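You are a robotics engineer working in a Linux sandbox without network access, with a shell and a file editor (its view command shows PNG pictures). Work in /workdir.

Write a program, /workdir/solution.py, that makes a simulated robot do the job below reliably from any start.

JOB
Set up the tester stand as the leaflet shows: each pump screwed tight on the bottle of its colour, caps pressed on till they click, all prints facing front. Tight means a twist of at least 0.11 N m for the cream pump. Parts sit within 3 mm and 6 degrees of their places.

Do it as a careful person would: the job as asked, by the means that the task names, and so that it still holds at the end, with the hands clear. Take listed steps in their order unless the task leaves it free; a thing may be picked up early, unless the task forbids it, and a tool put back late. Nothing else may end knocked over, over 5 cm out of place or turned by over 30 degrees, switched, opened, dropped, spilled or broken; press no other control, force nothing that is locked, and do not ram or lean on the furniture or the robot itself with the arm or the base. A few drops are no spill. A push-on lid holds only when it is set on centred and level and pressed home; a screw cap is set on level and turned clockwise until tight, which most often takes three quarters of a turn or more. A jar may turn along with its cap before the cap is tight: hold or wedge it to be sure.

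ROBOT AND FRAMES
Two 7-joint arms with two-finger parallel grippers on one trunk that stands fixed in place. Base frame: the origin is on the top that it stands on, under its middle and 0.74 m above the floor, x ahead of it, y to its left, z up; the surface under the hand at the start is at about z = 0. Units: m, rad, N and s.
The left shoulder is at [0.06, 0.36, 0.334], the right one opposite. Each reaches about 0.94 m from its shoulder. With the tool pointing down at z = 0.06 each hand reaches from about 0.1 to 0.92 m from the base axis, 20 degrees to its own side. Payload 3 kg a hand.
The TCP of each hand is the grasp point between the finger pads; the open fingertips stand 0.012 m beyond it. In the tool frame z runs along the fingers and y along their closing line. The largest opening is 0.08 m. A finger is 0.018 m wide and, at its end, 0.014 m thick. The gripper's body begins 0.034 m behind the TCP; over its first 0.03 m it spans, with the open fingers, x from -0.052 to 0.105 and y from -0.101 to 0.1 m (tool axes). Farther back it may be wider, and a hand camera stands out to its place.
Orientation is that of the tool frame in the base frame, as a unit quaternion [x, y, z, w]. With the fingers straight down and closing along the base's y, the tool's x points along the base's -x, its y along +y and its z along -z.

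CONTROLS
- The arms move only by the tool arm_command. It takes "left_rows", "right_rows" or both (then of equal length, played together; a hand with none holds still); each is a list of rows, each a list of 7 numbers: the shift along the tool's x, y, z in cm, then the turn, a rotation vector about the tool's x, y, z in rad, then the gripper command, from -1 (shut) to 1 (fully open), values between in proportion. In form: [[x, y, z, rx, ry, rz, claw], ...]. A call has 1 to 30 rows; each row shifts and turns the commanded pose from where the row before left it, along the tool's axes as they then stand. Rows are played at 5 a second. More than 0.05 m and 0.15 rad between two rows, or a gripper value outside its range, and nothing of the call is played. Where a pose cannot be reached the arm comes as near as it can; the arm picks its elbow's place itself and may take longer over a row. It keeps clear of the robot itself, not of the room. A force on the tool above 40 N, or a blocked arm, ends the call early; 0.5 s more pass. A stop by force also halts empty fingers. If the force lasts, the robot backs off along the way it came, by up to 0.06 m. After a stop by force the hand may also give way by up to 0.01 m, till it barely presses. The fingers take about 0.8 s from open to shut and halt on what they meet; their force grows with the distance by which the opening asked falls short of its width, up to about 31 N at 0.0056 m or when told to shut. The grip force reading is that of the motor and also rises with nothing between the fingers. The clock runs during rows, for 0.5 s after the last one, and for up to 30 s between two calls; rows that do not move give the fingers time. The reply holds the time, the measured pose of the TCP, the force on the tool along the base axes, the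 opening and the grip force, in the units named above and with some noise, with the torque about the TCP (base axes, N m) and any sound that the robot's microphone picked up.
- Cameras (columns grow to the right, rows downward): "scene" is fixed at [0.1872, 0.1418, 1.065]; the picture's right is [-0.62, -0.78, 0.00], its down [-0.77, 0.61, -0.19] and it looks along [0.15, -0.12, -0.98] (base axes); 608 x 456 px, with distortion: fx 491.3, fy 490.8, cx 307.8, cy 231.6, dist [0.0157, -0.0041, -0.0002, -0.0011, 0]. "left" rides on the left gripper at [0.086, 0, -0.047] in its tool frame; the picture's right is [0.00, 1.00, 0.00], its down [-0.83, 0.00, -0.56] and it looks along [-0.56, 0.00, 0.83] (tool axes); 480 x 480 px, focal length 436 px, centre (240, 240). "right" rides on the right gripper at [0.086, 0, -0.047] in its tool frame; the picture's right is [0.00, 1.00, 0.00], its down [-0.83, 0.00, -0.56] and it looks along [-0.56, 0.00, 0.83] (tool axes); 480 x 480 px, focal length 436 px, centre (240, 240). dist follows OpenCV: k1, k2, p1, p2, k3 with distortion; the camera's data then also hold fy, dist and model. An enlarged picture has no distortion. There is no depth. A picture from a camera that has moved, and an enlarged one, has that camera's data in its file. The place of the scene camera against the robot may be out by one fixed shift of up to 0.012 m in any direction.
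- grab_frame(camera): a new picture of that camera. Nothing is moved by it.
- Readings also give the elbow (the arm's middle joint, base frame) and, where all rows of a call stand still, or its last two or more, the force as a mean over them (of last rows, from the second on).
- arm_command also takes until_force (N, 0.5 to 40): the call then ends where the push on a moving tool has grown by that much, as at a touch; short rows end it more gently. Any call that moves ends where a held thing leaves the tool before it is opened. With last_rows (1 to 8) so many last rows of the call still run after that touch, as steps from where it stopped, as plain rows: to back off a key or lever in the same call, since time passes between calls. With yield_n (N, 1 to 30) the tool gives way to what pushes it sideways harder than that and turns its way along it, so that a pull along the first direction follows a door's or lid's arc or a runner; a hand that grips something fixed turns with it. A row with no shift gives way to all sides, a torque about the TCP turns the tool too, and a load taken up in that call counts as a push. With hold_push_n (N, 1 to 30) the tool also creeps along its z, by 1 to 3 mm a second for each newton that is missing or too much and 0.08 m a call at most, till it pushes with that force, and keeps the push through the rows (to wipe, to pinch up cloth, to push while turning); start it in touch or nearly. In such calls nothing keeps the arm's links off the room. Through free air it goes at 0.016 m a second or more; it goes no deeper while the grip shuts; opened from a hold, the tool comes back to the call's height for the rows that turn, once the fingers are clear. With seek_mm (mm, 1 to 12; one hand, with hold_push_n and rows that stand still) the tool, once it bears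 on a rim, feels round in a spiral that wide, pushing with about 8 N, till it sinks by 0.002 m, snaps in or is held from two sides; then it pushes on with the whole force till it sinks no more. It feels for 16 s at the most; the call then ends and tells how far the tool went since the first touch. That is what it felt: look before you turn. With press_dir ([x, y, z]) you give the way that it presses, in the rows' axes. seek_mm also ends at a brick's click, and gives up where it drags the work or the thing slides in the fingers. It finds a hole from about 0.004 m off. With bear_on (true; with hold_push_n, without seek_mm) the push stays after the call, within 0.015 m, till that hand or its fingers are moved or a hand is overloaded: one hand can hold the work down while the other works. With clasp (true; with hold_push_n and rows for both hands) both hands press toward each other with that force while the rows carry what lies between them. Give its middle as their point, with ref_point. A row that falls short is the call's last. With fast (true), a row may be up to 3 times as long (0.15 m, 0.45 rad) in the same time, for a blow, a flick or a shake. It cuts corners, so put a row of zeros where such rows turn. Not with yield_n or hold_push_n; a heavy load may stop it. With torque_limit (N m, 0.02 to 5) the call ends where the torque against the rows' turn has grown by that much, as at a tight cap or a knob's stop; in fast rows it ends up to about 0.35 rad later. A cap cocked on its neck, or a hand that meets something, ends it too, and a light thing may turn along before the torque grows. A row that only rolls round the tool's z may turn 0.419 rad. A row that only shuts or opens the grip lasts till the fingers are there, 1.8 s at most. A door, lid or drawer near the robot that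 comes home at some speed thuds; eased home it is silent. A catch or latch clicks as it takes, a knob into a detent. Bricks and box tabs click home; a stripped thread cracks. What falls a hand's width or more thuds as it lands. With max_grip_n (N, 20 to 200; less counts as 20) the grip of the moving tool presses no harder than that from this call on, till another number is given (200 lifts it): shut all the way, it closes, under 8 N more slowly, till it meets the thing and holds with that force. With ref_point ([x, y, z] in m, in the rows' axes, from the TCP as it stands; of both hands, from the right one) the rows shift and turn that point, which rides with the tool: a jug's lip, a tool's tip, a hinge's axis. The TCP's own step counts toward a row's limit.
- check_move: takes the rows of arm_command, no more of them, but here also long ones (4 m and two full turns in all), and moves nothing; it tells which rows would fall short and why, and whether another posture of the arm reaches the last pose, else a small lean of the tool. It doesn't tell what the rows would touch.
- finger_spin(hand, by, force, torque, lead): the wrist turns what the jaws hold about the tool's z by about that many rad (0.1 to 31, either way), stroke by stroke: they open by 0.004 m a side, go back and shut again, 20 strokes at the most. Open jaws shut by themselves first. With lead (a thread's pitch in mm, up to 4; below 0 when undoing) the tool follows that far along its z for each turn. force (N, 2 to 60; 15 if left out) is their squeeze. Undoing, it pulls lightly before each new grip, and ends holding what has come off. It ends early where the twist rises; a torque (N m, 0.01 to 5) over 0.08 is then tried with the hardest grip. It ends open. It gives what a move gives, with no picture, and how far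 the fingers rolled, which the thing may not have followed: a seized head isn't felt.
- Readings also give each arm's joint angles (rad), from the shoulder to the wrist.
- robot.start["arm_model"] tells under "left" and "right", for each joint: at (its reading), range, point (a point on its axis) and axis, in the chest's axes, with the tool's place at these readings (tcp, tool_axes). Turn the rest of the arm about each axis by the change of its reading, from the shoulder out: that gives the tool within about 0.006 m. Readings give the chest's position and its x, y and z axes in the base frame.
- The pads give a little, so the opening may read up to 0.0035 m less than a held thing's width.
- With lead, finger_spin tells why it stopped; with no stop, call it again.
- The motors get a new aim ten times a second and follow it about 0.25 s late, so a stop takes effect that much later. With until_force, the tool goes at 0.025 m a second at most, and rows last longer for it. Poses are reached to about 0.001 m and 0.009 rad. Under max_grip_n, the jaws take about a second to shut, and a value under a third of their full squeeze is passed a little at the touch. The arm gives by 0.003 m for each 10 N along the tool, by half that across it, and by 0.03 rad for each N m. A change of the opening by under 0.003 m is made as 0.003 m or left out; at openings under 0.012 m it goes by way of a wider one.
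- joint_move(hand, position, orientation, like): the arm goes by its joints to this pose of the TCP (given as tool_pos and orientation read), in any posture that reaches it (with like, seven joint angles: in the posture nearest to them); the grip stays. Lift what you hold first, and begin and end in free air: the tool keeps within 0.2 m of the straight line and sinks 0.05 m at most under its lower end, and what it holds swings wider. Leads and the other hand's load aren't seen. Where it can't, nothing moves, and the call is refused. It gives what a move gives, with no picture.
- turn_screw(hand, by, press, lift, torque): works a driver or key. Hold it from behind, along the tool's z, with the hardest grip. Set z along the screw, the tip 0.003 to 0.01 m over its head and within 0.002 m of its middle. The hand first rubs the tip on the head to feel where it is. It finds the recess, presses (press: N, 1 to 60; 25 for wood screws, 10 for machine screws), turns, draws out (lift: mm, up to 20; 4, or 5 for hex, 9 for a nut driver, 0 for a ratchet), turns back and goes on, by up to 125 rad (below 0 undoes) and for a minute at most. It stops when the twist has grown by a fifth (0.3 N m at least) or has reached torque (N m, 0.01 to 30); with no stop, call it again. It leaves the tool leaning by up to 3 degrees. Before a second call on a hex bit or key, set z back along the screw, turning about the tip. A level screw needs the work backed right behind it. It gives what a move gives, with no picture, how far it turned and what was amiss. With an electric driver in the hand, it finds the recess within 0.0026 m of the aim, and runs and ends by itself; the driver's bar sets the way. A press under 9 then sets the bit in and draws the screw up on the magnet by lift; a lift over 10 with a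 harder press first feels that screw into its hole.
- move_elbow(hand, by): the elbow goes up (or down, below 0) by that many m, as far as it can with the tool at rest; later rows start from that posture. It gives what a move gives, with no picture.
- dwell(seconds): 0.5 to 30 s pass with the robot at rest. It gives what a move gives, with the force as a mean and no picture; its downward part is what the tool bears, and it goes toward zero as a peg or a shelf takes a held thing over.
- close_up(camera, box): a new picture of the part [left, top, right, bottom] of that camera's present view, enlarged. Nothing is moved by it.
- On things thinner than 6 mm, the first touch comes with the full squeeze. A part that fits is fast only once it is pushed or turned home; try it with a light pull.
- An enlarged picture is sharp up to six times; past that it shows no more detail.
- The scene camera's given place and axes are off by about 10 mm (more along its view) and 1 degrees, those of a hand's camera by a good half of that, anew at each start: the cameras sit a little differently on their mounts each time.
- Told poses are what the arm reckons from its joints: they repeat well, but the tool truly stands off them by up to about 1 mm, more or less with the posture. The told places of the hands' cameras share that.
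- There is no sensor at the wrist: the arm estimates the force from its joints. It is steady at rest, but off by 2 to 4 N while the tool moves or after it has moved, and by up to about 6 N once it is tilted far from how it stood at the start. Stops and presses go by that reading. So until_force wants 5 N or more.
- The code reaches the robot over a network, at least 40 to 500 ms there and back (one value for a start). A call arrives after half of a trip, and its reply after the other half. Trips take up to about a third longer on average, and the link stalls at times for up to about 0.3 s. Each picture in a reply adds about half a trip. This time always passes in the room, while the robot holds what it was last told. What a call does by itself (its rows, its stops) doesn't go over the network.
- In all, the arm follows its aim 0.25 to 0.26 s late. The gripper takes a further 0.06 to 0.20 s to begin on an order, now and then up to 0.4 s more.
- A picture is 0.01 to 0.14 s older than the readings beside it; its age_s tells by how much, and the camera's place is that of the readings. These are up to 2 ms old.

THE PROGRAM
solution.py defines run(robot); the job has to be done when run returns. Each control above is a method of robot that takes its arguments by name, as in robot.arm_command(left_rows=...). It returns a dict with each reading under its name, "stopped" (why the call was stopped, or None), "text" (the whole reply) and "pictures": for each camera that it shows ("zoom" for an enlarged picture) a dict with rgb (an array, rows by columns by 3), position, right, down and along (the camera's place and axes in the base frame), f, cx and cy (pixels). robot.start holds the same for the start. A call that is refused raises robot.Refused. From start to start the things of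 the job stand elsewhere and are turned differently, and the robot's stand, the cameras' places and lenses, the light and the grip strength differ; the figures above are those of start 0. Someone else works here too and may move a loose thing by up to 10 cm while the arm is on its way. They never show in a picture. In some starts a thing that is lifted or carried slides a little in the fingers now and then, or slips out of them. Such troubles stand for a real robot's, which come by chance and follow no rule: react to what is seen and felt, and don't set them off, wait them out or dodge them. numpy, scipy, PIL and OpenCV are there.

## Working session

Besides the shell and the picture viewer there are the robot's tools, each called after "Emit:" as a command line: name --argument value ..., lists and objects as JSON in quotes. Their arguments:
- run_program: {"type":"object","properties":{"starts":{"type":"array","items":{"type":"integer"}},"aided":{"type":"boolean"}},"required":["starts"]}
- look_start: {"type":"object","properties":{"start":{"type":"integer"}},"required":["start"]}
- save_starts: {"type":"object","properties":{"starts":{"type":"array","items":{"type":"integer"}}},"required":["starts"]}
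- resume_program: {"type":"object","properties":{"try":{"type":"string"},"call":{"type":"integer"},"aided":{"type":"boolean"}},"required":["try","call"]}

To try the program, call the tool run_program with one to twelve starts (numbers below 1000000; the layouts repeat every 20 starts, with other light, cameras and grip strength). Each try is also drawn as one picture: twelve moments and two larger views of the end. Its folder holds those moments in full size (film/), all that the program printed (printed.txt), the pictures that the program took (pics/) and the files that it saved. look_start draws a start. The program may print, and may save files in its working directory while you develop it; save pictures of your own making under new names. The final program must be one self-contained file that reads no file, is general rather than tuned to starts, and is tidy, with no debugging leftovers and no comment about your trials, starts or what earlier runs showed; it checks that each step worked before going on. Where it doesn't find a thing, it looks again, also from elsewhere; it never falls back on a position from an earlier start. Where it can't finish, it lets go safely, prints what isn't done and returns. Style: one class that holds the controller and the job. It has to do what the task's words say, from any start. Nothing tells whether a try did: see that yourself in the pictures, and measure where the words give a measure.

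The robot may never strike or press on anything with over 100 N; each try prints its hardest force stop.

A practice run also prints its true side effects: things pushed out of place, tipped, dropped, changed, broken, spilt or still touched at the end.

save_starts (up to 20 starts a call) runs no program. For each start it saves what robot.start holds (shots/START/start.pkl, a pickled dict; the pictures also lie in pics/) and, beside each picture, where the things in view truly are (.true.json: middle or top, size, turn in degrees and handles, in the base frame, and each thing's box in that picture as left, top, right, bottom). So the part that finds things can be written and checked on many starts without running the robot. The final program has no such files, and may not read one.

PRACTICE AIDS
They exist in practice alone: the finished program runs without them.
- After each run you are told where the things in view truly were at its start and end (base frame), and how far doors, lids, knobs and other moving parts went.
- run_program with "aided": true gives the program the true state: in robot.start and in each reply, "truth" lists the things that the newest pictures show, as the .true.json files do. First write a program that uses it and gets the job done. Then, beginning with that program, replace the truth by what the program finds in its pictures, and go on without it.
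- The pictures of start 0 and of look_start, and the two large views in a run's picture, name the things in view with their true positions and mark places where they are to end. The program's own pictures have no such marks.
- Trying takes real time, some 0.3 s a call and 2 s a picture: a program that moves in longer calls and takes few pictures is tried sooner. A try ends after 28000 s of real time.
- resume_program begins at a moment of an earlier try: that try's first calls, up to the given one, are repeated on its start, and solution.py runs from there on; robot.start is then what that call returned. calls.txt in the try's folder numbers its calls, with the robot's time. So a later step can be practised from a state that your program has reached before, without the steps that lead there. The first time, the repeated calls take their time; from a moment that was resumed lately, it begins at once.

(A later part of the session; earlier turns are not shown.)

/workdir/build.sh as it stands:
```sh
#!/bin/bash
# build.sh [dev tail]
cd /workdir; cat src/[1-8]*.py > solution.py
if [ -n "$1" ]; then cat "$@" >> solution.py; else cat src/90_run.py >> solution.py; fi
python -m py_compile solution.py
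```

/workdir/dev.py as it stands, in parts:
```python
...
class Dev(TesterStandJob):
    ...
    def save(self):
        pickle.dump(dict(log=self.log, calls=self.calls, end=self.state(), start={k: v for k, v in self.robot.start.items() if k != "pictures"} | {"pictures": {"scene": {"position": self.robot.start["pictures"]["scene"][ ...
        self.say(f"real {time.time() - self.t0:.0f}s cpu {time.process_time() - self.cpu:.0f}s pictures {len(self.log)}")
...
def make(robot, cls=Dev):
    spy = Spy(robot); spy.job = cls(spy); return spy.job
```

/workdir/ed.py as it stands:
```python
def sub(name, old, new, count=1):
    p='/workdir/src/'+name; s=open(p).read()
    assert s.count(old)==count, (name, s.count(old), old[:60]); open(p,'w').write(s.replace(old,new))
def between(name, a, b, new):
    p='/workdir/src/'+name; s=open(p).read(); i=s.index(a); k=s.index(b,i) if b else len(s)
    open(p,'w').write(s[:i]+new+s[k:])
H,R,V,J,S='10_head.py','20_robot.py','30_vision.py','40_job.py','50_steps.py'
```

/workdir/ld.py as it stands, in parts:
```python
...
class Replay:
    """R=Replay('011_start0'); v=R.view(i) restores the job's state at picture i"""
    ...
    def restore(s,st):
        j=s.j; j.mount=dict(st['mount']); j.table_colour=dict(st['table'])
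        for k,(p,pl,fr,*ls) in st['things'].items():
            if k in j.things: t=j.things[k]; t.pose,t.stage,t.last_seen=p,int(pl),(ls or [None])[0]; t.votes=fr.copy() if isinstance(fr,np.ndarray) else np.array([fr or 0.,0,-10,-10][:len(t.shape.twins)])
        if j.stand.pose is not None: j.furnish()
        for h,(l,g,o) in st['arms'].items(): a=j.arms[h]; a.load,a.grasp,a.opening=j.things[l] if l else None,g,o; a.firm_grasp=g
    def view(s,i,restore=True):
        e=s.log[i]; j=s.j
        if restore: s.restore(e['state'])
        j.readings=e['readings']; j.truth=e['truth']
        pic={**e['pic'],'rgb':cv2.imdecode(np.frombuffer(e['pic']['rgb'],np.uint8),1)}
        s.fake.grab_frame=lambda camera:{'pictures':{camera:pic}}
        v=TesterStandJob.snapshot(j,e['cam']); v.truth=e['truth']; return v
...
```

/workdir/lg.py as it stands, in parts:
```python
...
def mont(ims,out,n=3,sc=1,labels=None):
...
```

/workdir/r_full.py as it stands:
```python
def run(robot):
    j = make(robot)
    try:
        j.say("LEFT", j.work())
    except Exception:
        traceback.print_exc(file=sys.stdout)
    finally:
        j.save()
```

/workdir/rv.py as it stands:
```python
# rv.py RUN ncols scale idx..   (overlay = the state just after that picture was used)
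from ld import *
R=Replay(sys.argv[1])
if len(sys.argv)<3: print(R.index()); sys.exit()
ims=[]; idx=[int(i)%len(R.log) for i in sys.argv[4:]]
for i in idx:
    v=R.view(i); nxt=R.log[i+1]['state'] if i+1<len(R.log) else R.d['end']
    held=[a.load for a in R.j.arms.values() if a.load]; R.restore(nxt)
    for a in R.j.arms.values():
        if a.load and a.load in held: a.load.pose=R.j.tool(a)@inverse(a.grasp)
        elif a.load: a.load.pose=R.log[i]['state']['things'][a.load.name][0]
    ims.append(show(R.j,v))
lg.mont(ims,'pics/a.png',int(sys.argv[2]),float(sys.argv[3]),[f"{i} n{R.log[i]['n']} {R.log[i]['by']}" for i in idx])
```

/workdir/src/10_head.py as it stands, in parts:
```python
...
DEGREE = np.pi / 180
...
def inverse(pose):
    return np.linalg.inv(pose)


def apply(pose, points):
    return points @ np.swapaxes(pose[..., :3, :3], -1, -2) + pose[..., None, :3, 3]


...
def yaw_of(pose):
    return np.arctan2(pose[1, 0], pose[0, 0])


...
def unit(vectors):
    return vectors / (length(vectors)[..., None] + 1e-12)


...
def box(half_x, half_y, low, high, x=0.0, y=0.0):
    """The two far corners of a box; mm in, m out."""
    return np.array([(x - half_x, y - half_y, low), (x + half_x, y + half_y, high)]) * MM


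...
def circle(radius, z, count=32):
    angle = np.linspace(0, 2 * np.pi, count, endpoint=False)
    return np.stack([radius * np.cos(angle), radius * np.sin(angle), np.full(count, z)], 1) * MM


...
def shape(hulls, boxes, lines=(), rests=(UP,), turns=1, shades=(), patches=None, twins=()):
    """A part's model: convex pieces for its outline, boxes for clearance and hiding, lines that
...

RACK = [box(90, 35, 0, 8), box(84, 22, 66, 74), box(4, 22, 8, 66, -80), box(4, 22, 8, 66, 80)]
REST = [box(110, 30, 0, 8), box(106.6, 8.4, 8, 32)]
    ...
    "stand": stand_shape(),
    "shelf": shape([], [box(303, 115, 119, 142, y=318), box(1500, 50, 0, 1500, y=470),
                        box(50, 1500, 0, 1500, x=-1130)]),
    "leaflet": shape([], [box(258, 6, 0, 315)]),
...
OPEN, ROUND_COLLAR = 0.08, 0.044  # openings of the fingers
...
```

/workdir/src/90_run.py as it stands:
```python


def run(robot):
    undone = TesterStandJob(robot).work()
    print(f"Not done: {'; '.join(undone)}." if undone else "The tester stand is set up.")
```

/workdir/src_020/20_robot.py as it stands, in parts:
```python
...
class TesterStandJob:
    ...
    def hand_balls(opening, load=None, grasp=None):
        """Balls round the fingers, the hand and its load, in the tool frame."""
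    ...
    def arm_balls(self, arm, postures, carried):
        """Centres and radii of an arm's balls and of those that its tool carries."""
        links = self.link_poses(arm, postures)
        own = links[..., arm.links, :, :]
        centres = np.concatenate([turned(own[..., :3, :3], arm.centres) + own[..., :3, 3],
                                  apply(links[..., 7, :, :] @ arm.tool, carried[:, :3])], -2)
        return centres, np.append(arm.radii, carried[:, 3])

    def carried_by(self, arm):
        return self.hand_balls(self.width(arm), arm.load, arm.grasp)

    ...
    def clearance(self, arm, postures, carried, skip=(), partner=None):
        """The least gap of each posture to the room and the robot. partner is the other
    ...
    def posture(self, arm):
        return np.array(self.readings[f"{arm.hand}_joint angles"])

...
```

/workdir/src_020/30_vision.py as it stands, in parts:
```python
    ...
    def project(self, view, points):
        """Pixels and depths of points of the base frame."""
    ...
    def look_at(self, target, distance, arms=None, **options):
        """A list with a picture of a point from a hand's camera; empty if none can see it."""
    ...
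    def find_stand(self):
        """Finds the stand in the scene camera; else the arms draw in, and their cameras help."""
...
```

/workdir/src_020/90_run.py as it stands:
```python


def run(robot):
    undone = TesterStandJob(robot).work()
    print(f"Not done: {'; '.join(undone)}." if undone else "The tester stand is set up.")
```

Emit:
run_program --starts '[1001,1015,1002,1009,1004,2001]'

```text
start 1001: the program ran to its end; ended at 50 s after 28 calls; force stops 0; side effects: none; picture: runs/022_start1001/film.png
truly, at the start (base frame, m): hand cream bottle middle [0.248, 0.05, 0.048], turned -46.0 degrees; hand cream bottle middle [0.22, 0.168, 0.048], turned -124.0 degrees; hand cream bottle middle [0.32, 0.057, 0.048], turned -74.0 degrees; poster card middle [0.478, 0.057, 0.098], turned -122.0 degrees; price block middle [0.3, -0.382, 0.013], turned 6.0 degrees; cream pump middle [0.552, -0.479, 0.064], turned -71.0 degrees; dust cap middle [0.366, -0.499, 0.015], turned -60.0 degrees; cream pump middle [0.516, -0.375, 0.064], turned -71.0 degrees; dust cap middle [0.339, -0.556, 0.015], turned -98.0 degrees; cream pump middle [0.534, -0.427, 0.064], turned -71.0 degrees; dust cap middle [0.267, -0.619, 0.015], turned 138.0 degrees; leaflet middle [0.684, -0.2, 0.273], turned -90.0 degrees; card rest middle [0.478, 0.057, 0.016], turned -122.0 degrees; pump rack middle [0.534, -0.427, 0.037], turned -71.0 degrees
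truly, at the end (base frame, m): hand cream bottle middle [0.22, 0.168, 0.048], turned -124.0 degrees; poster card middle [0.478, 0.057, 0.098], turned -122.0 degrees; price block middle [0.3, -0.382, 0.013], turned 6.0 degrees; cream pump middle [0.552, -0.479, 0.064], turned -71.0 degrees; dust cap middle [0.366, -0.499, 0.015], turned -60.0 degrees; cream pump middle [0.516, -0.375, 0.064], turned -71.0 degrees; dust cap middle [0.339, -0.556, 0.015], turned -98.0 degrees; cream pump middle [0.534, -0.427, 0.064], turned -71.0 degrees
[28 50s] real 41s cpu 6s pictures 9

start 1015: the program ran to its end; ended at 44 s after 24 calls; force stops 0; side effects: none; picture: runs/022_start1015/film.png
truly, at the start (base frame, m): hand cream bottle middle [0.288, 0.102, 0.048], turned -28.0 degrees; hand cream bottle middle [0.309, 0.178, 0.048], turned -136.0 degrees; hand cream bottle middle [0.33, 0.042, 0.048], turned 5.0 degrees; poster card middle [0.491, 0.105, 0.098], turned -53.0 degrees; price block middle [0.256, -0.054, 0.013], turned -91.0 degrees; cream pump middle [0.368, -0.543, 0.064], turned -118.0 degrees; dust cap middle [0.277, -0.415, 0.015], turned -77.0 degrees; cream pump middle [0.42, -0.446, 0.064], turned -118.0 degrees; dust cap middle [0.284, -0.47, 0.015], turned -71.0 degrees; cream pump middle [0.394, -0.495, 0.064], turned -118.0 degrees; dust cap middle [0.27, -0.565, 0.015], turned -101.0 degrees; leaflet middle [0.68, -0.197, 0.273], turned -89.0 degrees; pump rack middle [0.394, -0.495, 0.037], turned -118.0 degrees; card rest middle [0.491, 0.105, 0.016], turned -53.0 degrees
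truly, at the end (base frame, m): cream pump middle [0.368, -0.543, 0.064], turned -118.0 degrees; dust cap middle [0.277, -0.415, 0.015], turned -77.0 degrees; cream pump middle [0.42, -0.446, 0.064], turned -118.0 degrees; dust cap middle [0.284, -0.47, 0.015], turned -71.0 degrees; cream pump middle [0.394, -0.495, 0.064], turned -118.0 degrees
[24 44s] real 32s cpu 1s pictures 9

start 1002: the program ran to its end; ended at 36 s after 21 calls; force stops 0; side effects: none; picture: runs/022_start1002/film.png
truly, at the start (base frame, m): hand cream bottle middle [0.246, 0.535, 0.048], turned -61.0 degrees; hand cream bottle middle [0.394, 0.555, 0.048], turned -104.0 degrees; hand cream bottle middle [0.382, 0.423, 0.048], turned -73.0 degrees; poster card middle [0.49, 0.538, 0.098], turned -97.0 degrees; price block middle [0.229, 0.102, 0.013], turned 117.0 degrees; cream pump middle [0.386, -0.195, 0.064], turned -116.0 degrees; dust cap middle [0.415, 0.024, 0.015], turned -126.0 degrees; cream pump middle [0.435, -0.097, 0.064], turned -116.0 degrees; dust cap middle [0.158, -0.039, 0.015], turned -60.0 degrees; cream pump middle [0.411, -0.146, 0.064], turned -116.0 degrees; dust cap middle [0.231, -0.04, 0.015], turned 3.0 degrees; leaflet middle [0.684, 0.2, 0.273], turned -90.0 degrees; card rest middle [0.49, 0.538, 0.016], turned -97.0 degrees; pump rack middle [0.411, -0.146, 0.037], turned -116.0 degrees
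truly, at the end (base frame, m): hand cream bottle middle [0.246, 0.535, 0.048], turned -61.0 degrees; hand cream bottle middle [0.394, 0.555, 0.048], turned -104.0 degrees; hand cream bottle middle [0.382, 0.423, 0.048], turned -73.0 degrees; poster card middle [0.49, 0.538, 0.098], turned -97.0 degrees; price block middle [0.229, 0.102, 0.013], turned 117.0 degrees; cream pump middle [0.386, -0.195, 0.064], turned -116.0 degrees; dust cap middle [0.415, 0.024, 0.015], turned -126.0 degrees; cream pump middle [0.435, -0.097, 0.064], turned -116.0 degrees; dust cap middle [0.158, -0.039, 0.015], turned -60.0 degrees; cream pump middle [0.411, -0.146, 0.064], turned -116.0 degrees; dust cap middle [0.231, -0.04, 0.015], turned 3.0 degrees
[21 36s] real 28s cpu 2s pictures 9

start 1009: the program ran to its end; ended at 41 s after 28 calls; force stops 0; side effects: none; picture: runs/022_start1009/film.png
truly, at the start (base frame, m): hand cream bottle middle [0.07, 0.128, 0.048], turned 119.0 degrees; hand cream bottle middle [-0.038, 0.16, 0.048], turned -78.0 degrees; hand cream bottle middle [0.08, -0.09, 0.048], turned 145.0 degrees; poster card middle [0.213, 0.187, 0.098], turned -28.0 degrees; price block middle [0.451, -0.023, 0.013], turned 136.0 degrees; cream pump middle [0.603, -0.277, 0.064], turned -11.0 degrees; dust cap middle [0.387, -0.286, 0.015], turned -65.0 degrees; cream pump middle [0.495, -0.256, 0.064], turned -11.0 degrees; dust cap middle [0.416, -0.366, 0.015], turned -40.0 degrees; cream pump middle [0.549, -0.267, 0.064], turned -11.0 degrees; dust cap middle [0.49, -0.46, 0.015], turned -42.0 degrees; leaflet middle [0.554, 0.13, 0.273], turned -45.0 degrees; pump rack middle [0.549, -0.267, 0.037], turned -11.0 degrees
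truly, at the end (base frame, m): hand cream bottle middle [0.07, 0.128, 0.048], turned 119.0 degrees; hand cream bottle middle [-0.038, 0.16, 0.048], turned -78.0 degrees; hand cream bottle middle [0.08, -0.09, 0.048], turned 145.0 degrees; poster card middle [0.213, 0.187, 0.098], turned -28.0 degrees; price block middle [0.451, -0.023, 0.013], turned 136.0 degrees; cream pump middle [0.603, -0.277, 0.064], turned -11.0 degrees; dust cap middle [0.387, -0.286, 0.015], turned -65.0 degrees; cream pump middle [0.495, -0.256, 0.064], turned -11.0 degrees; dust cap middle [0.416, -0.366, 0.015], turned -40.0 degrees; cream pump middle [0.549, -0.267, 0.064], turned -11.0 degrees; dust cap middle [0.49, -0.46, 0.015], turned -42.0 degrees; leaflet middle [0.554, 0.13, 0.273], turned -45.0 degrees
[9 12s] STOP joint_move stopped (left hand): the arm was blocked; the commanded pose is now the measured one
[26 41s] real 29s cpu 2s pictures 8

start 1004: the program ran to its end; ended at 42 s after 28 calls; force stops 0; side effects: none; picture: runs/022_start1004/film.png
truly, at the start (base frame, m): hand cream bottle middle [0.112, -0.035, 0.048], turned 89.0 degrees; hand cream bottle middle [0.03, 0.09, 0.048], turned -36.0 degrees; hand cream bottle middle [0.205, -0.093, 0.048], turned -28.0 degrees; poster card middle [0.271, 0.135, 0.098], turned -71.0 degrees; price block middle [0.378, -0.418, 0.013], turned 171.0 degrees; cream pump middle [0.705, -0.307, 0.064], turned -43.0 degrees; dust cap middle [0.617, -0.362, 0.015], turned -10.0 degrees; cream pump middle [0.624, -0.232, 0.064], turned -43.0 degrees; dust cap middle [0.521, -0.492, 0.015], turned 174.0 degrees; cream pump middle [0.664, -0.269, 0.064], turned -43.0 degrees; dust cap middle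 [0.677, -0.402, 0.015], turned -82.0 degrees; leaflet middle [0.625, 0.059, 0.273], turned -45.0 degrees; pump rack middle [0.664, -0.269, 0.037], turned -43.0 degrees
truly, at the end (base frame, m): hand cream bottle middle [0.112, -0.035, 0.048], turned 89.0 degrees; hand cream bottle middle [0.03, 0.09, 0.048], turned -36.0 degrees; hand cream bottle middle [0.205, -0.093, 0.048], turned -28.0 degrees; poster card middle [0.271, 0.135, 0.098], turned -71.0 degrees; price block middle [0.378, -0.418, 0.013], turned 171.0 degrees; cream pump middle [0.705, -0.307, 0.064], turned -43.0 degrees; dust cap middle [0.617, -0.362, 0.015], turned -10.0 degrees; cream pump middle [0.624, -0.232, 0.064], turned -43.0 degrees; dust cap middle [0.521, -0.492, 0.015], turned 174.0 degrees; cream pump middle [0.664, -0.269, 0.064], turned -43.0 degrees; dust cap middle [0.677, -0.402, 0.015], turned -82.0 degrees
[9 12s] STOP joint_move stopped (left hand): the arm was blocked; the commanded pose is now the measured one
[27 42s] real 33s cpu 2s pictures 8

start 2001: the program ran to its end; ended at 31 s after 21 calls; force stops 0; side effects: none; picture: runs/022_start2001/film.png
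truly, at the start (base frame, m): hand cream bottle middle [0.248, 0.05, 0.048], turned -46.0 degrees; hand cream bottle middle [0.22, 0.168, 0.048], turned -124.0 degrees; hand cream bottle middle [0.32, 0.057, 0.048], turned -74.0 degrees; poster card middle [0.478, 0.057, 0.098], turned -122.0 degrees; price block middle [0.3, -0.382, 0.013], turned 6.0 degrees; cream pump middle [0.552, -0.479, 0.064], turned -71.0 degrees; dust cap middle [0.366, -0.499, 0.015], turned -60.0 degrees; cream pump middle [0.516, -0.375, 0.064], turned -71.0 degrees; dust cap middle [0.339, -0.556, 0.015], turned -98.0 degrees; cream pump middle [0.534, -0.427, 0.064], turned -71.0 degrees; dust cap middle [0.267, -0.619, 0.015], turned 138.0 degrees; leaflet middle [0.684, -0.2, 0.273], turned -90.0 degrees; pump rack middle [0.534, -0.427, 0.037], turned -71.0 degrees; card rest middle [0.478, 0.057, 0.016], turned -122.0 degrees
truly, at the end (base frame, m): hand cream bottle middle [0.248, 0.05, 0.048], turned -46.0 degrees; hand cream bottle middle [0.22, 0.168, 0.048], turned -124.0 degrees; hand cream bottle middle [0.32, 0.057, 0.048], turned -74.0 degrees; poster card middle [0.478, 0.057, 0.098], turned -122.0 degrees; price block middle [0.3, -0.382, 0.013], turned 6.0 degrees; cream pump middle [0.552, -0.479, 0.064], turned -71.0 degrees; dust cap middle [0.366, -0.499, 0.015], turned -60.0 degrees; cream pump middle [0.516, -0.375, 0.064], turned -71.0 degrees; dust cap middle [0.339, -0.556, 0.015], turned -98.0 degrees; cream pump middle [0.534, -0.427, 0.064], turned -71.0 degrees; dust cap middle [0.267, -0.619, 0.015], turned 138.0 degrees
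[21 31s] real 24s cpu 1s pictures 9
```

```bash
cd /workdir && cat > t44.py <<'E'
from ld import *
ims=[];lab=[]
for s in (1001,2001,1015,1002,1009,1004):
    R=Replay(f'022_start{s}'); j=R.j
    for c in R.d['calls']:
        if c['reply'].get('stopped'):
            q=np.array(c['reply'][c['hand']+'_joint angles']); R.restore(R.d['end']); j.readings=c['reply']; arm=j.arms[c['hand']]
            print(s,c['n'],c['before'].round(2),np.round(c['k']['like'],2),q,[k for k in c['reply'] if 'leant' in k or 'struck' in k], j.clearance(arm,q[None],j.carried_by(arm)))
            C,r=j.arm_balls(arm,q,j.hand_balls(OPEN)); Cs=apply(inverse(j.stand.pose),C); k=(Cs[:,1]+r).argmax(); print('  max y',Cs[k],r[k],k,len(arm.radii)); k=(Cs[:,0]-r).argmin(); print('  min x',Cs[k],r[k],k)
    row=[]
    for i in range(1,len(R.log)):
        v=R.view(i); im=np.clip(v.raw,0,255).astype(np.uint8).copy()
        for x in (-1.1,): 
            for z in (-0.74,0.4):
                P,d=j.project(v,apply(j.stand.pose,np.array([(x,y,z) for y in np.arange(-1.5,0.44,0.05)])))
                for p,dd in zip(P,d):
                    if dd>0.05: cv2.circle(im,tuple(map(int,p)),3,(255,0,0),-1)
        row.append(im); lab.append(f'{s} {R.log[i]["cam"][0]} {j.posture(j.arms[R.log[i]["cam"]])[0]:.1f}')
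    while len(row)<8: row.append(row[0]*0); lab.append('')
    ims+=row
lg.mont(ims,'pics/a.png',8,0.5,lab)
E
python t44.py
```

```text
1009 9 [-0.45 -1.2  -0.    2.3  -0.    2.04  0.02] [-1.   -0.9   0.    2.45  0.    2.29  0.  ] [-0.963 -0.976 -0.007  2.454 -0.002  2.304  0.003] ['the left wrist leant on something, up to 82 N'] [-0.017]
  max y [-0.5765  0.372   0.675 ] 0.065 20 21
  min x [-0.5798  0.0746  0.01  ] 0.105 4
1004 9 [-0.55 -1.15 -0.01  2.33  0.    2.08  0.01] [-1.   -0.9   0.    2.45  0.    2.29  0.  ] [-0.927 -0.942 -0.007  2.431  0.002  2.26   0.01 ] ['the left wrist leant on something, up to 113 N'] [-0.0323]
  max y [-0.6364  0.3873  0.6811] 0.065 20 21
  min x [-0.649  0.078  0.01 ] 0.105 4
```

View /workdir/pics/a.png

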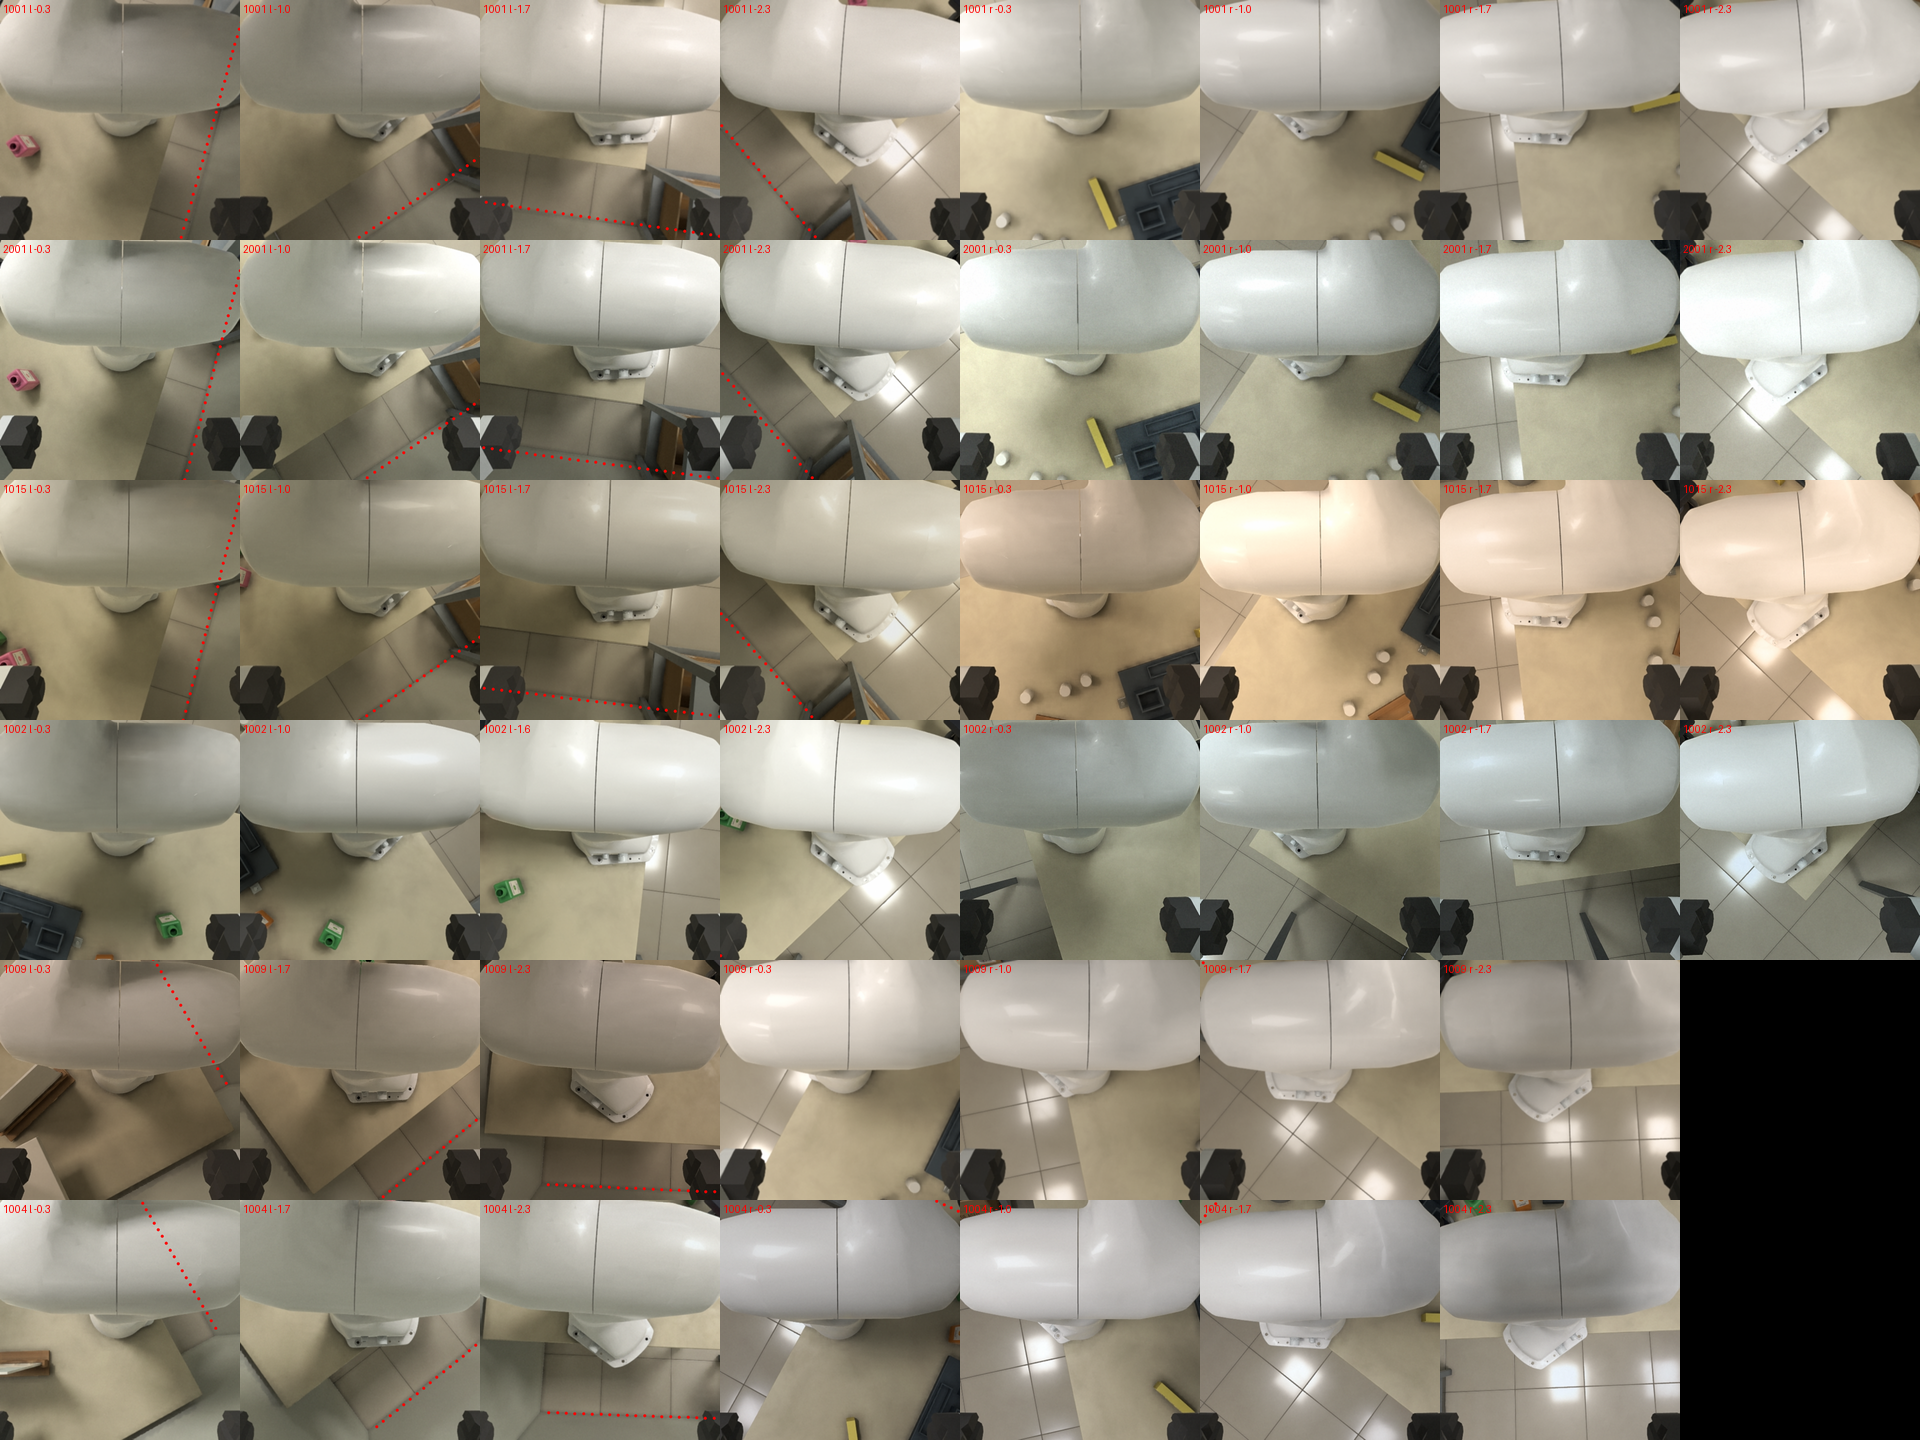

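```bash
cd /workdir && cat > r_pano.py <<'E'
def run(robot):
    j = make(robot)
    try:
        j.find_stand(); P = j.stand.pose; left = P[1, 3] > 0
        arm = j.arms["left" if left else "right"]; s = -1 if left else 1
        for eye, heading, lean in (((0.35, -0.15, 0.45), 0, 80), ((0.35, -0.15, 0.45), -35, 80), ((0.3, -0.45, 0.45), 0, 80), ((0.3, -0.45, 0.45), -40, 80), ((0.3, -0.45, 0.45), -90, 80), ((0.4, -0.2, 0.45), -25, 50), ((0.4, -0.1, 0.45), 25, 75)):
            h = yaw_of(P) + (np.pi - heading * DEGREE if left else heading * DEGREE); l = lean * DEGREE
            e = apply(P, np.array([eye]) * [s, 1, 1])[0]
            j.look_at(e + 0.5 * np.array([np.sin(l) * np.cos(h), np.sin(l) * np.sin(h), -np.cos(l)]), 0.5, [arm], headings=[h], leans=(lean,))
    except Exception:
        traceback.print_exc(file=sys.stdout)
    finally:
        j.save()
E
./build.sh dev.py r_pano.py
```

```text
(no output)
```

Emit:
run_program --starts '[1002,1001,1011]'

```text
start 1002: the program ran to its end; ended at 32 s after 19 calls; force stops 0; side effects: none; picture: runs/023_start1002/film.png
truly, at the start (base frame, m): hand cream bottle middle [0.246, 0.535, 0.048], turned -61.0 degrees; hand cream bottle middle [0.394, 0.555, 0.048], turned -104.0 degrees; hand cream bottle middle [0.382, 0.423, 0.048], turned -73.0 degrees; poster card middle [0.49, 0.538, 0.098], turned -97.0 degrees; price block middle [0.229, 0.102, 0.013], turned 117.0 degrees; cream pump middle [0.386, -0.195, 0.064], turned -116.0 degrees; dust cap middle [0.415, 0.024, 0.015], turned -126.0 degrees; cream pump middle [0.435, -0.097, 0.064], turned -116.0 degrees; dust cap middle [0.158, -0.039, 0.015], turned -60.0 degrees; cream pump middle [0.411, -0.146, 0.064],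 turned -116.0 degrees; dust cap middle [0.231, -0.04, 0.015], turned 3.0 degrees; leaflet middle [0.684, 0.2, 0.273], turned -90.0 degrees; card rest middle [0.49, 0.538, 0.016], turned -97.0 degrees; pump rack middle [0.411, -0.146, 0.037], turned -116.0 degrees
truly, at the end (base frame, m): hand cream bottle middle [0.246, 0.535, 0.048], turned -61.0 degrees; hand cream bottle middle [0.394, 0.555, 0.048], turned -104.0 degrees; hand cream bottle middle [0.382, 0.423, 0.048], turned -73.0 degrees; poster card middle [0.49, 0.538, 0.098], turned -97.0 degrees; price block middle [0.229, 0.102, 0.013], turned 117.0 degrees; dust cap middle [0.415, 0.024, 0.015], turned -126.0 degrees; cream pump middle [0.435, -0.097, 0.064], turned -116.0 degrees; dust cap middle [0.158, -0.039, 0.015], turned -60.0 degrees; cream pump middle [0.411, -0.146, 0.064], turned -116.0 degrees; dust cap middle [0.231, -0.04, 0.015], turned 3.0 degrees
[19 32s] real 26s cpu 2s pictures 8

start 1001: the program ran to its end; ended at 35 s after 22 calls; force stops 0; side effects: none; picture: runs/023_start1001/film.png
truly, at the start (base frame, m): hand cream bottle middle [0.248, 0.05, 0.048], turned -46.0 degrees; hand cream bottle middle [0.22, 0.168, 0.048], turned -124.0 degrees; hand cream bottle middle [0.32, 0.057, 0.048], turned -74.0 degrees; poster card middle [0.478, 0.057, 0.098], turned -122.0 degrees; price block middle [0.3, -0.382, 0.013], turned 6.0 degrees; cream pump middle [0.552, -0.479, 0.064], turned -71.0 degrees; dust cap middle [0.366, -0.499, 0.015], turned -60.0 degrees; cream pump middle [0.516, -0.375, 0.064], turned -71.0 degrees; dust cap middle [0.339, -0.556, 0.015], turned -98.0 degrees; cream pump middle [0.534, -0.427, 0.064], turned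 -71.0 degrees; dust cap middle [0.267, -0.619, 0.015], turned 138.0 degrees; leaflet middle [0.684, -0.2, 0.273], turned -90.0 degrees; card rest middle [0.478, 0.057, 0.016], turned -122.0 degrees; pump rack middle [0.534, -0.427, 0.037], turned -71.0 degrees
truly, at the end (base frame, m): poster card middle [0.478, 0.057, 0.098], turned -122.0 degrees; price block middle [0.3, -0.382, 0.013], turned 6.0 degrees
[22 35s] real 27s cpu 2s pictures 8

start 1011: the program ran to its end; ended at 25 s after 18 calls; force stops 0; side effects: none; picture: runs/023_start1011/film.png
truly, at the start (base frame, m): hand cream bottle middle [0.251, 0.534, 0.048], turned -96.0 degrees; hand cream bottle middle [0.275, 0.677, 0.048], turned -32.0 degrees; hand cream bottle middle [0.315, 0.425, 0.048], turned -37.0 degrees; poster card middle [0.425, 0.55, 0.098], turned -73.0 degrees; price block middle [0.427, 0.379, 0.013], turned -179.0 degrees; cream pump middle [0.51, -0.103, 0.064], turned -84.0 degrees; dust cap middle [0.271, -0.047, 0.015], turned -128.0 degrees; cream pump middle [0.498, 0.006, 0.064], turned -84.0 degrees; dust cap middle [0.416, -0.144, 0.015], turned -8.0 degrees; cream pump middle [0.504, -0.048, 0.064], turned -84.0 degrees; dust cap middle [0.347, -0.162, 0.015], turned -64.0 degrees; leaflet middle [0.684, 0.2, 0.273], turned -90.0 degrees; pump rack middle [0.504, -0.048, 0.037], turned -84.0 degrees; card rest middle [0.425, 0.55, 0.016], turned -73.0 degrees
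truly, at the end (base frame, m): hand cream bottle middle [0.251, 0.534, 0.048], turned -96.0 degrees; hand cream bottle middle [0.275, 0.677, 0.048], turned -32.0 degrees; hand cream bottle middle [0.315, 0.425, 0.048], turned -37.0 degrees; poster card middle [0.425, 0.55, 0.098], turned -73.0 degrees; price block middle [0.427, 0.379, 0.013], turned -179.0 degrees; cream pump middle [0.51, -0.103, 0.064], turned -84.0 degrees; dust cap middle [0.271, -0.047, 0.015], turned -128.0 degrees; cream pump middle [0.498, 0.006, 0.064], turned -84.0 degrees; dust cap middle [0.416, -0.144, 0.015], turned -8.0 degrees; cream pump middle [0.504, -0.048, 0.064], turned -84.0 degrees; dust cap middle [0.347, -0.162, 0.015], turned -64.0 degrees
[18 25s] real 23s cpu 1s pictures 8
```

```bash
cd /workdir && cat > t45.py <<'E'
from ld import *
ims=[];lab=[]
for s,idx in ((1002,(1,2,3,4,5,6)),(1001,(1,2,3,4,5,7))):
    R=Replay(f'023_start{s}'); j=R.j
    for i in idx:
        v=R.view(i); ims.append(np.clip(v.raw,0,255).astype(np.uint8).copy()); lab.append(f'{s} {i}')
lg.mont(ims,'pics/a.png',4,1,lab)
E
python t45.py
```

```text
(no output)
```

View /workdir/pics/a.png

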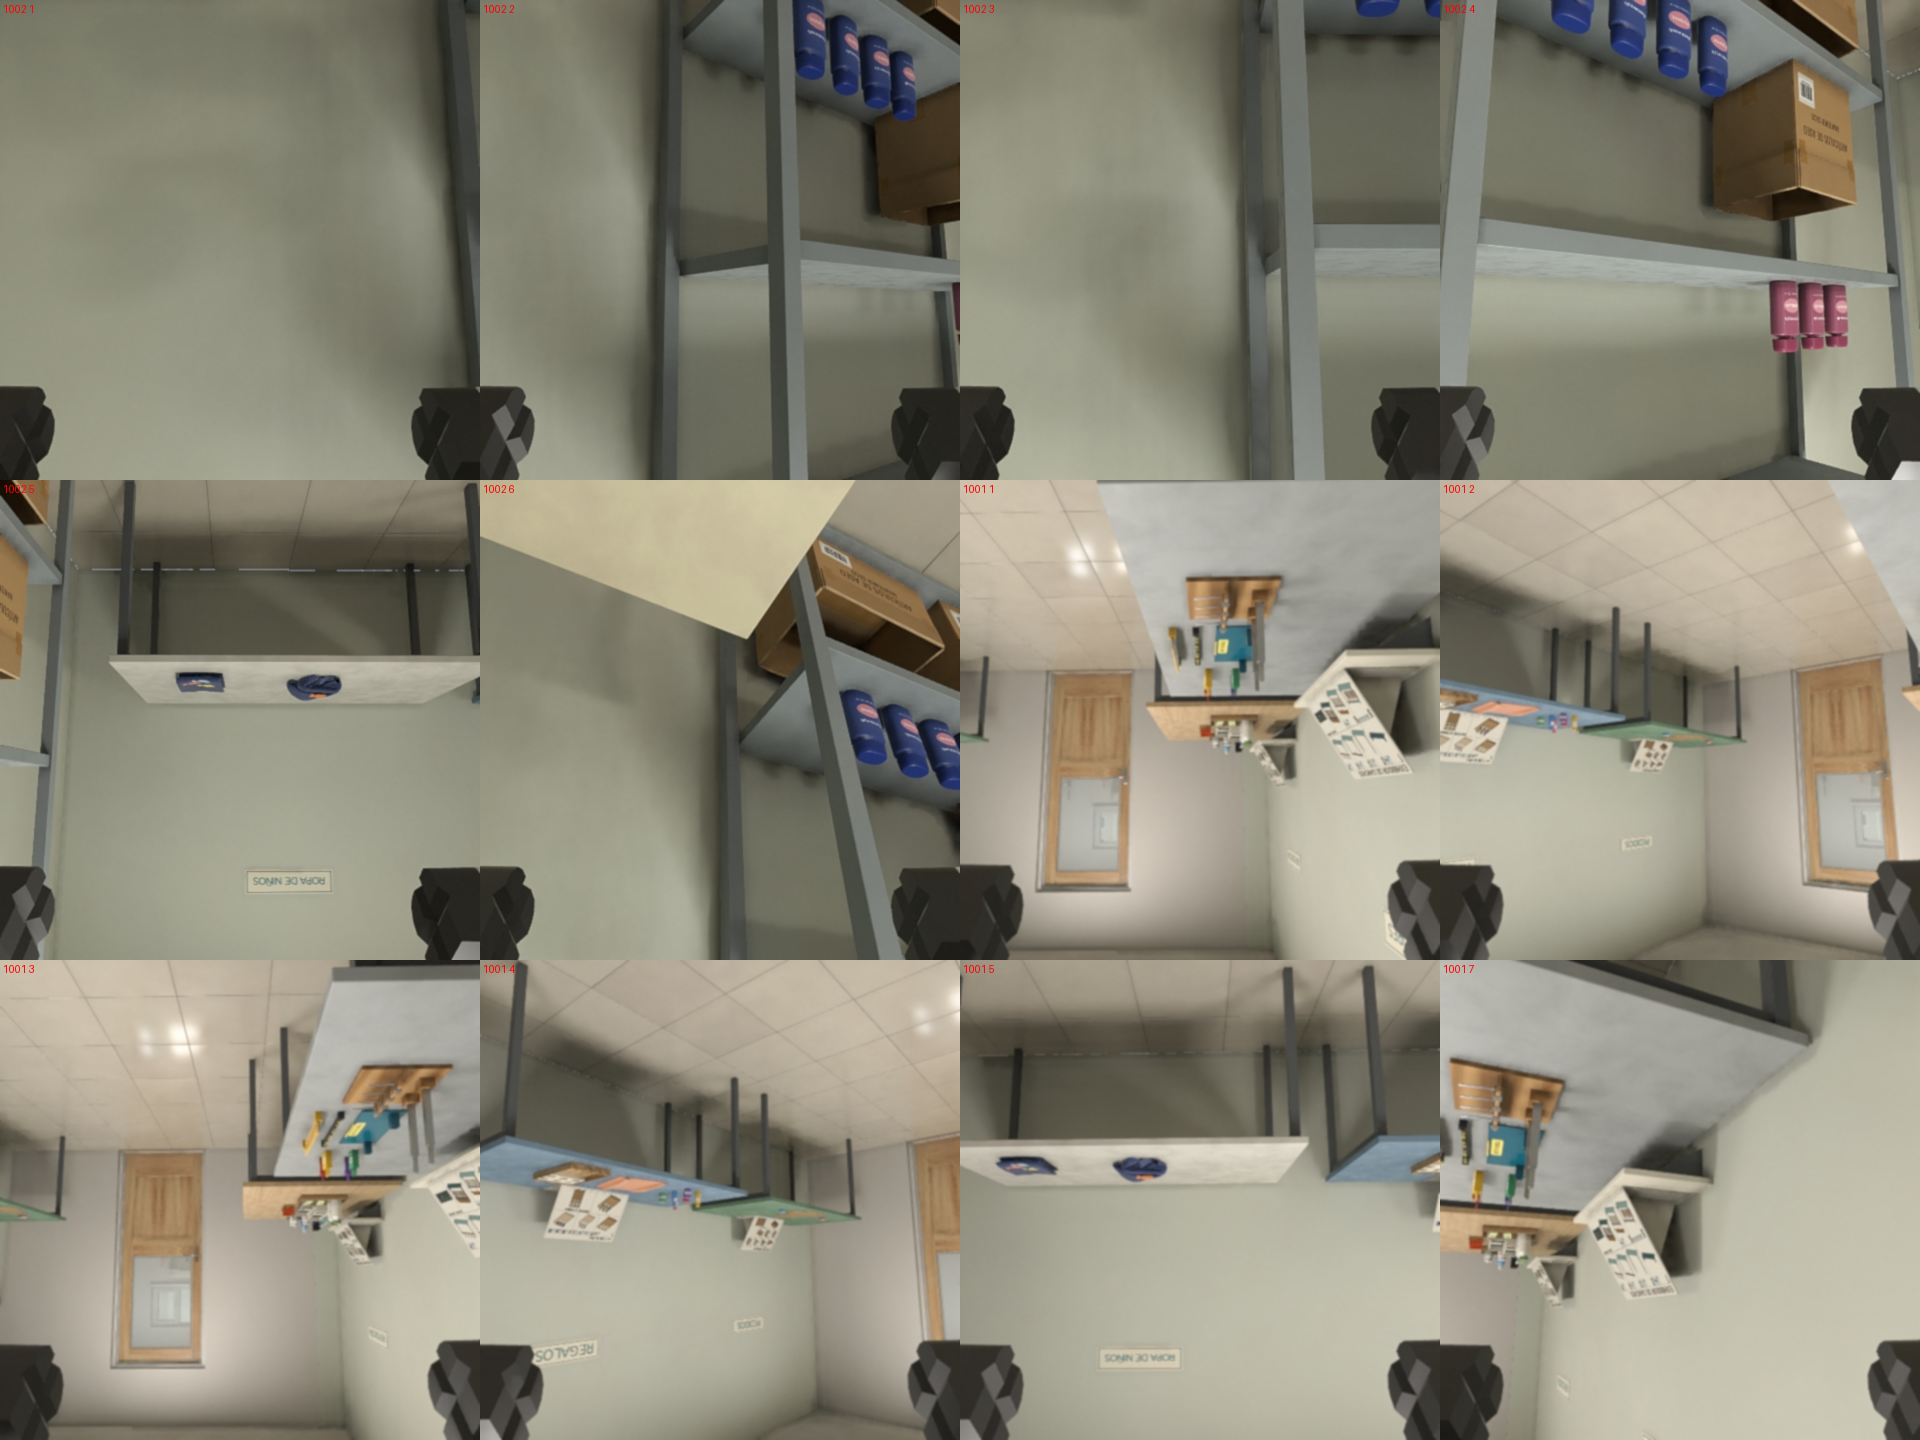

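```bash
cd /workdir && cat > t46.py <<'E'
from ld import *
R=Replay('023_start1002'); j=R.j
def tri(obs):
    A=[];b=[]
    for i,px in obs:
        v=R.view(i); e=inverse(j.stand.pose)@j.eye(v); d=e[:3,:3]@np.append((np.array(px)-v.centre)/v.focal,1); n=unit(np.array([d[1],-d[0]])); A.append(n); b.append(n@e[:2,3])
    x,res,*_=np.linalg.lstsq(np.array(A),np.array(b),rcond=None); return x,res
print('front post',tri([(2,(304,240)),(3,(338,240)),(4,(20,240)),(6,(360,240))]))
print('back post',tri([(1,(464,200)),(2,(190,240)),(3,(297,240)),(6,(250,240))]))
E
python t46.py
```

```text
front post (array([-0.7696, -0.5581]), array([0.0001]))
back post (array([-1.1146, -0.561 ]), array([0.]))
```

```bash
cd /workdir && python - <<'E'
from ed import *
sub(H,'''shape([], [box(303, 115, 119, 142, y=318), box(1500, 50, 0, 1500, y=470),
                        box(50, 1500, 0, 1500, x=-1130)]),''','''shape([], ROOM),''')
sub(H,'''RACK = [''','''ROOM = [box(303, 115, 119, 142, y=318),  # the leaflet's shelf, two walls and a shelving unit
        box(1500, 50, 0, 1500, y=470), box(50, 1500, 0, 1500, x=-1130), box(200, 800, 0, 1500, -940, -1330)]
RACK = [''')
E
sed -i 's/"shelf"/"room"/g' src/*.py; grep -n '"room"' src/*.py | cut -c1-150; ./build.sh dev.py r_full.py; tail -12 runs/021_start1016/notes.txt | cut -c1-200; python rv.py 021_start1016 3 1 -5 -4 -3 -2 -1; python rv.py 021_start1016 | tr ' ' '\n' | tail -8
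```

```text
src/10_head.py:207:    "room": shape([], ROOM),
src/20_robot.py:24:        for kind, colour in (("stand", "slate"), ("room", None), ("leaflet", None), ("rest", "wood"),
src/30_vision.py:523:        self.things["room"].pose = self.stand.pose
src/40_job.py:183:        spared = [thing for thing in self.things.values() if thing.kind != "room"]
[361 722s p76] heard snap
[362 725s p76] done the green pump's cap pressed home right err [-1.5  0.7 -1.5] tilt 0.0/0 
[362 725s p76] SETBACK no arm can take the cap 2 to its place
[362 725s p76] SETBACK no arm can take the cap 2 to its place
[362 725s p76] SETBACK no arm can take the cap 2 to its place
[362 725s p76] SETBACK no arm can take the cap 2 to its place
[362 725s p76] SETBACK no arm can take the cap 2 to its place
[362 725s p76] SETBACK no arm can take the cap 2 to its place
[362 725s p76] SETBACK no arm can take the cap 2 to its place
[362 725s p76] SETBACK no arm can take the cap 2 to its place
[364 760s p76] LEFT ['a cap on the pink pump', "the pink pump's cap pressed home", 'a cap on the orange pump', "the orange pump's cap pressed home", 'the price block in its slot', 'the card in its slo
[364 760s p76] real 1278s cpu 375s pictures 76
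68:322l:let_go<tighten
69:324l:let_go<tighten
70:329r:take<take
71:331r:take<take
72:340r:measure_load<measure_load
73:342r:measure_load<measure_load
74:348r:let_go<install
75:350r:let_go<install
```

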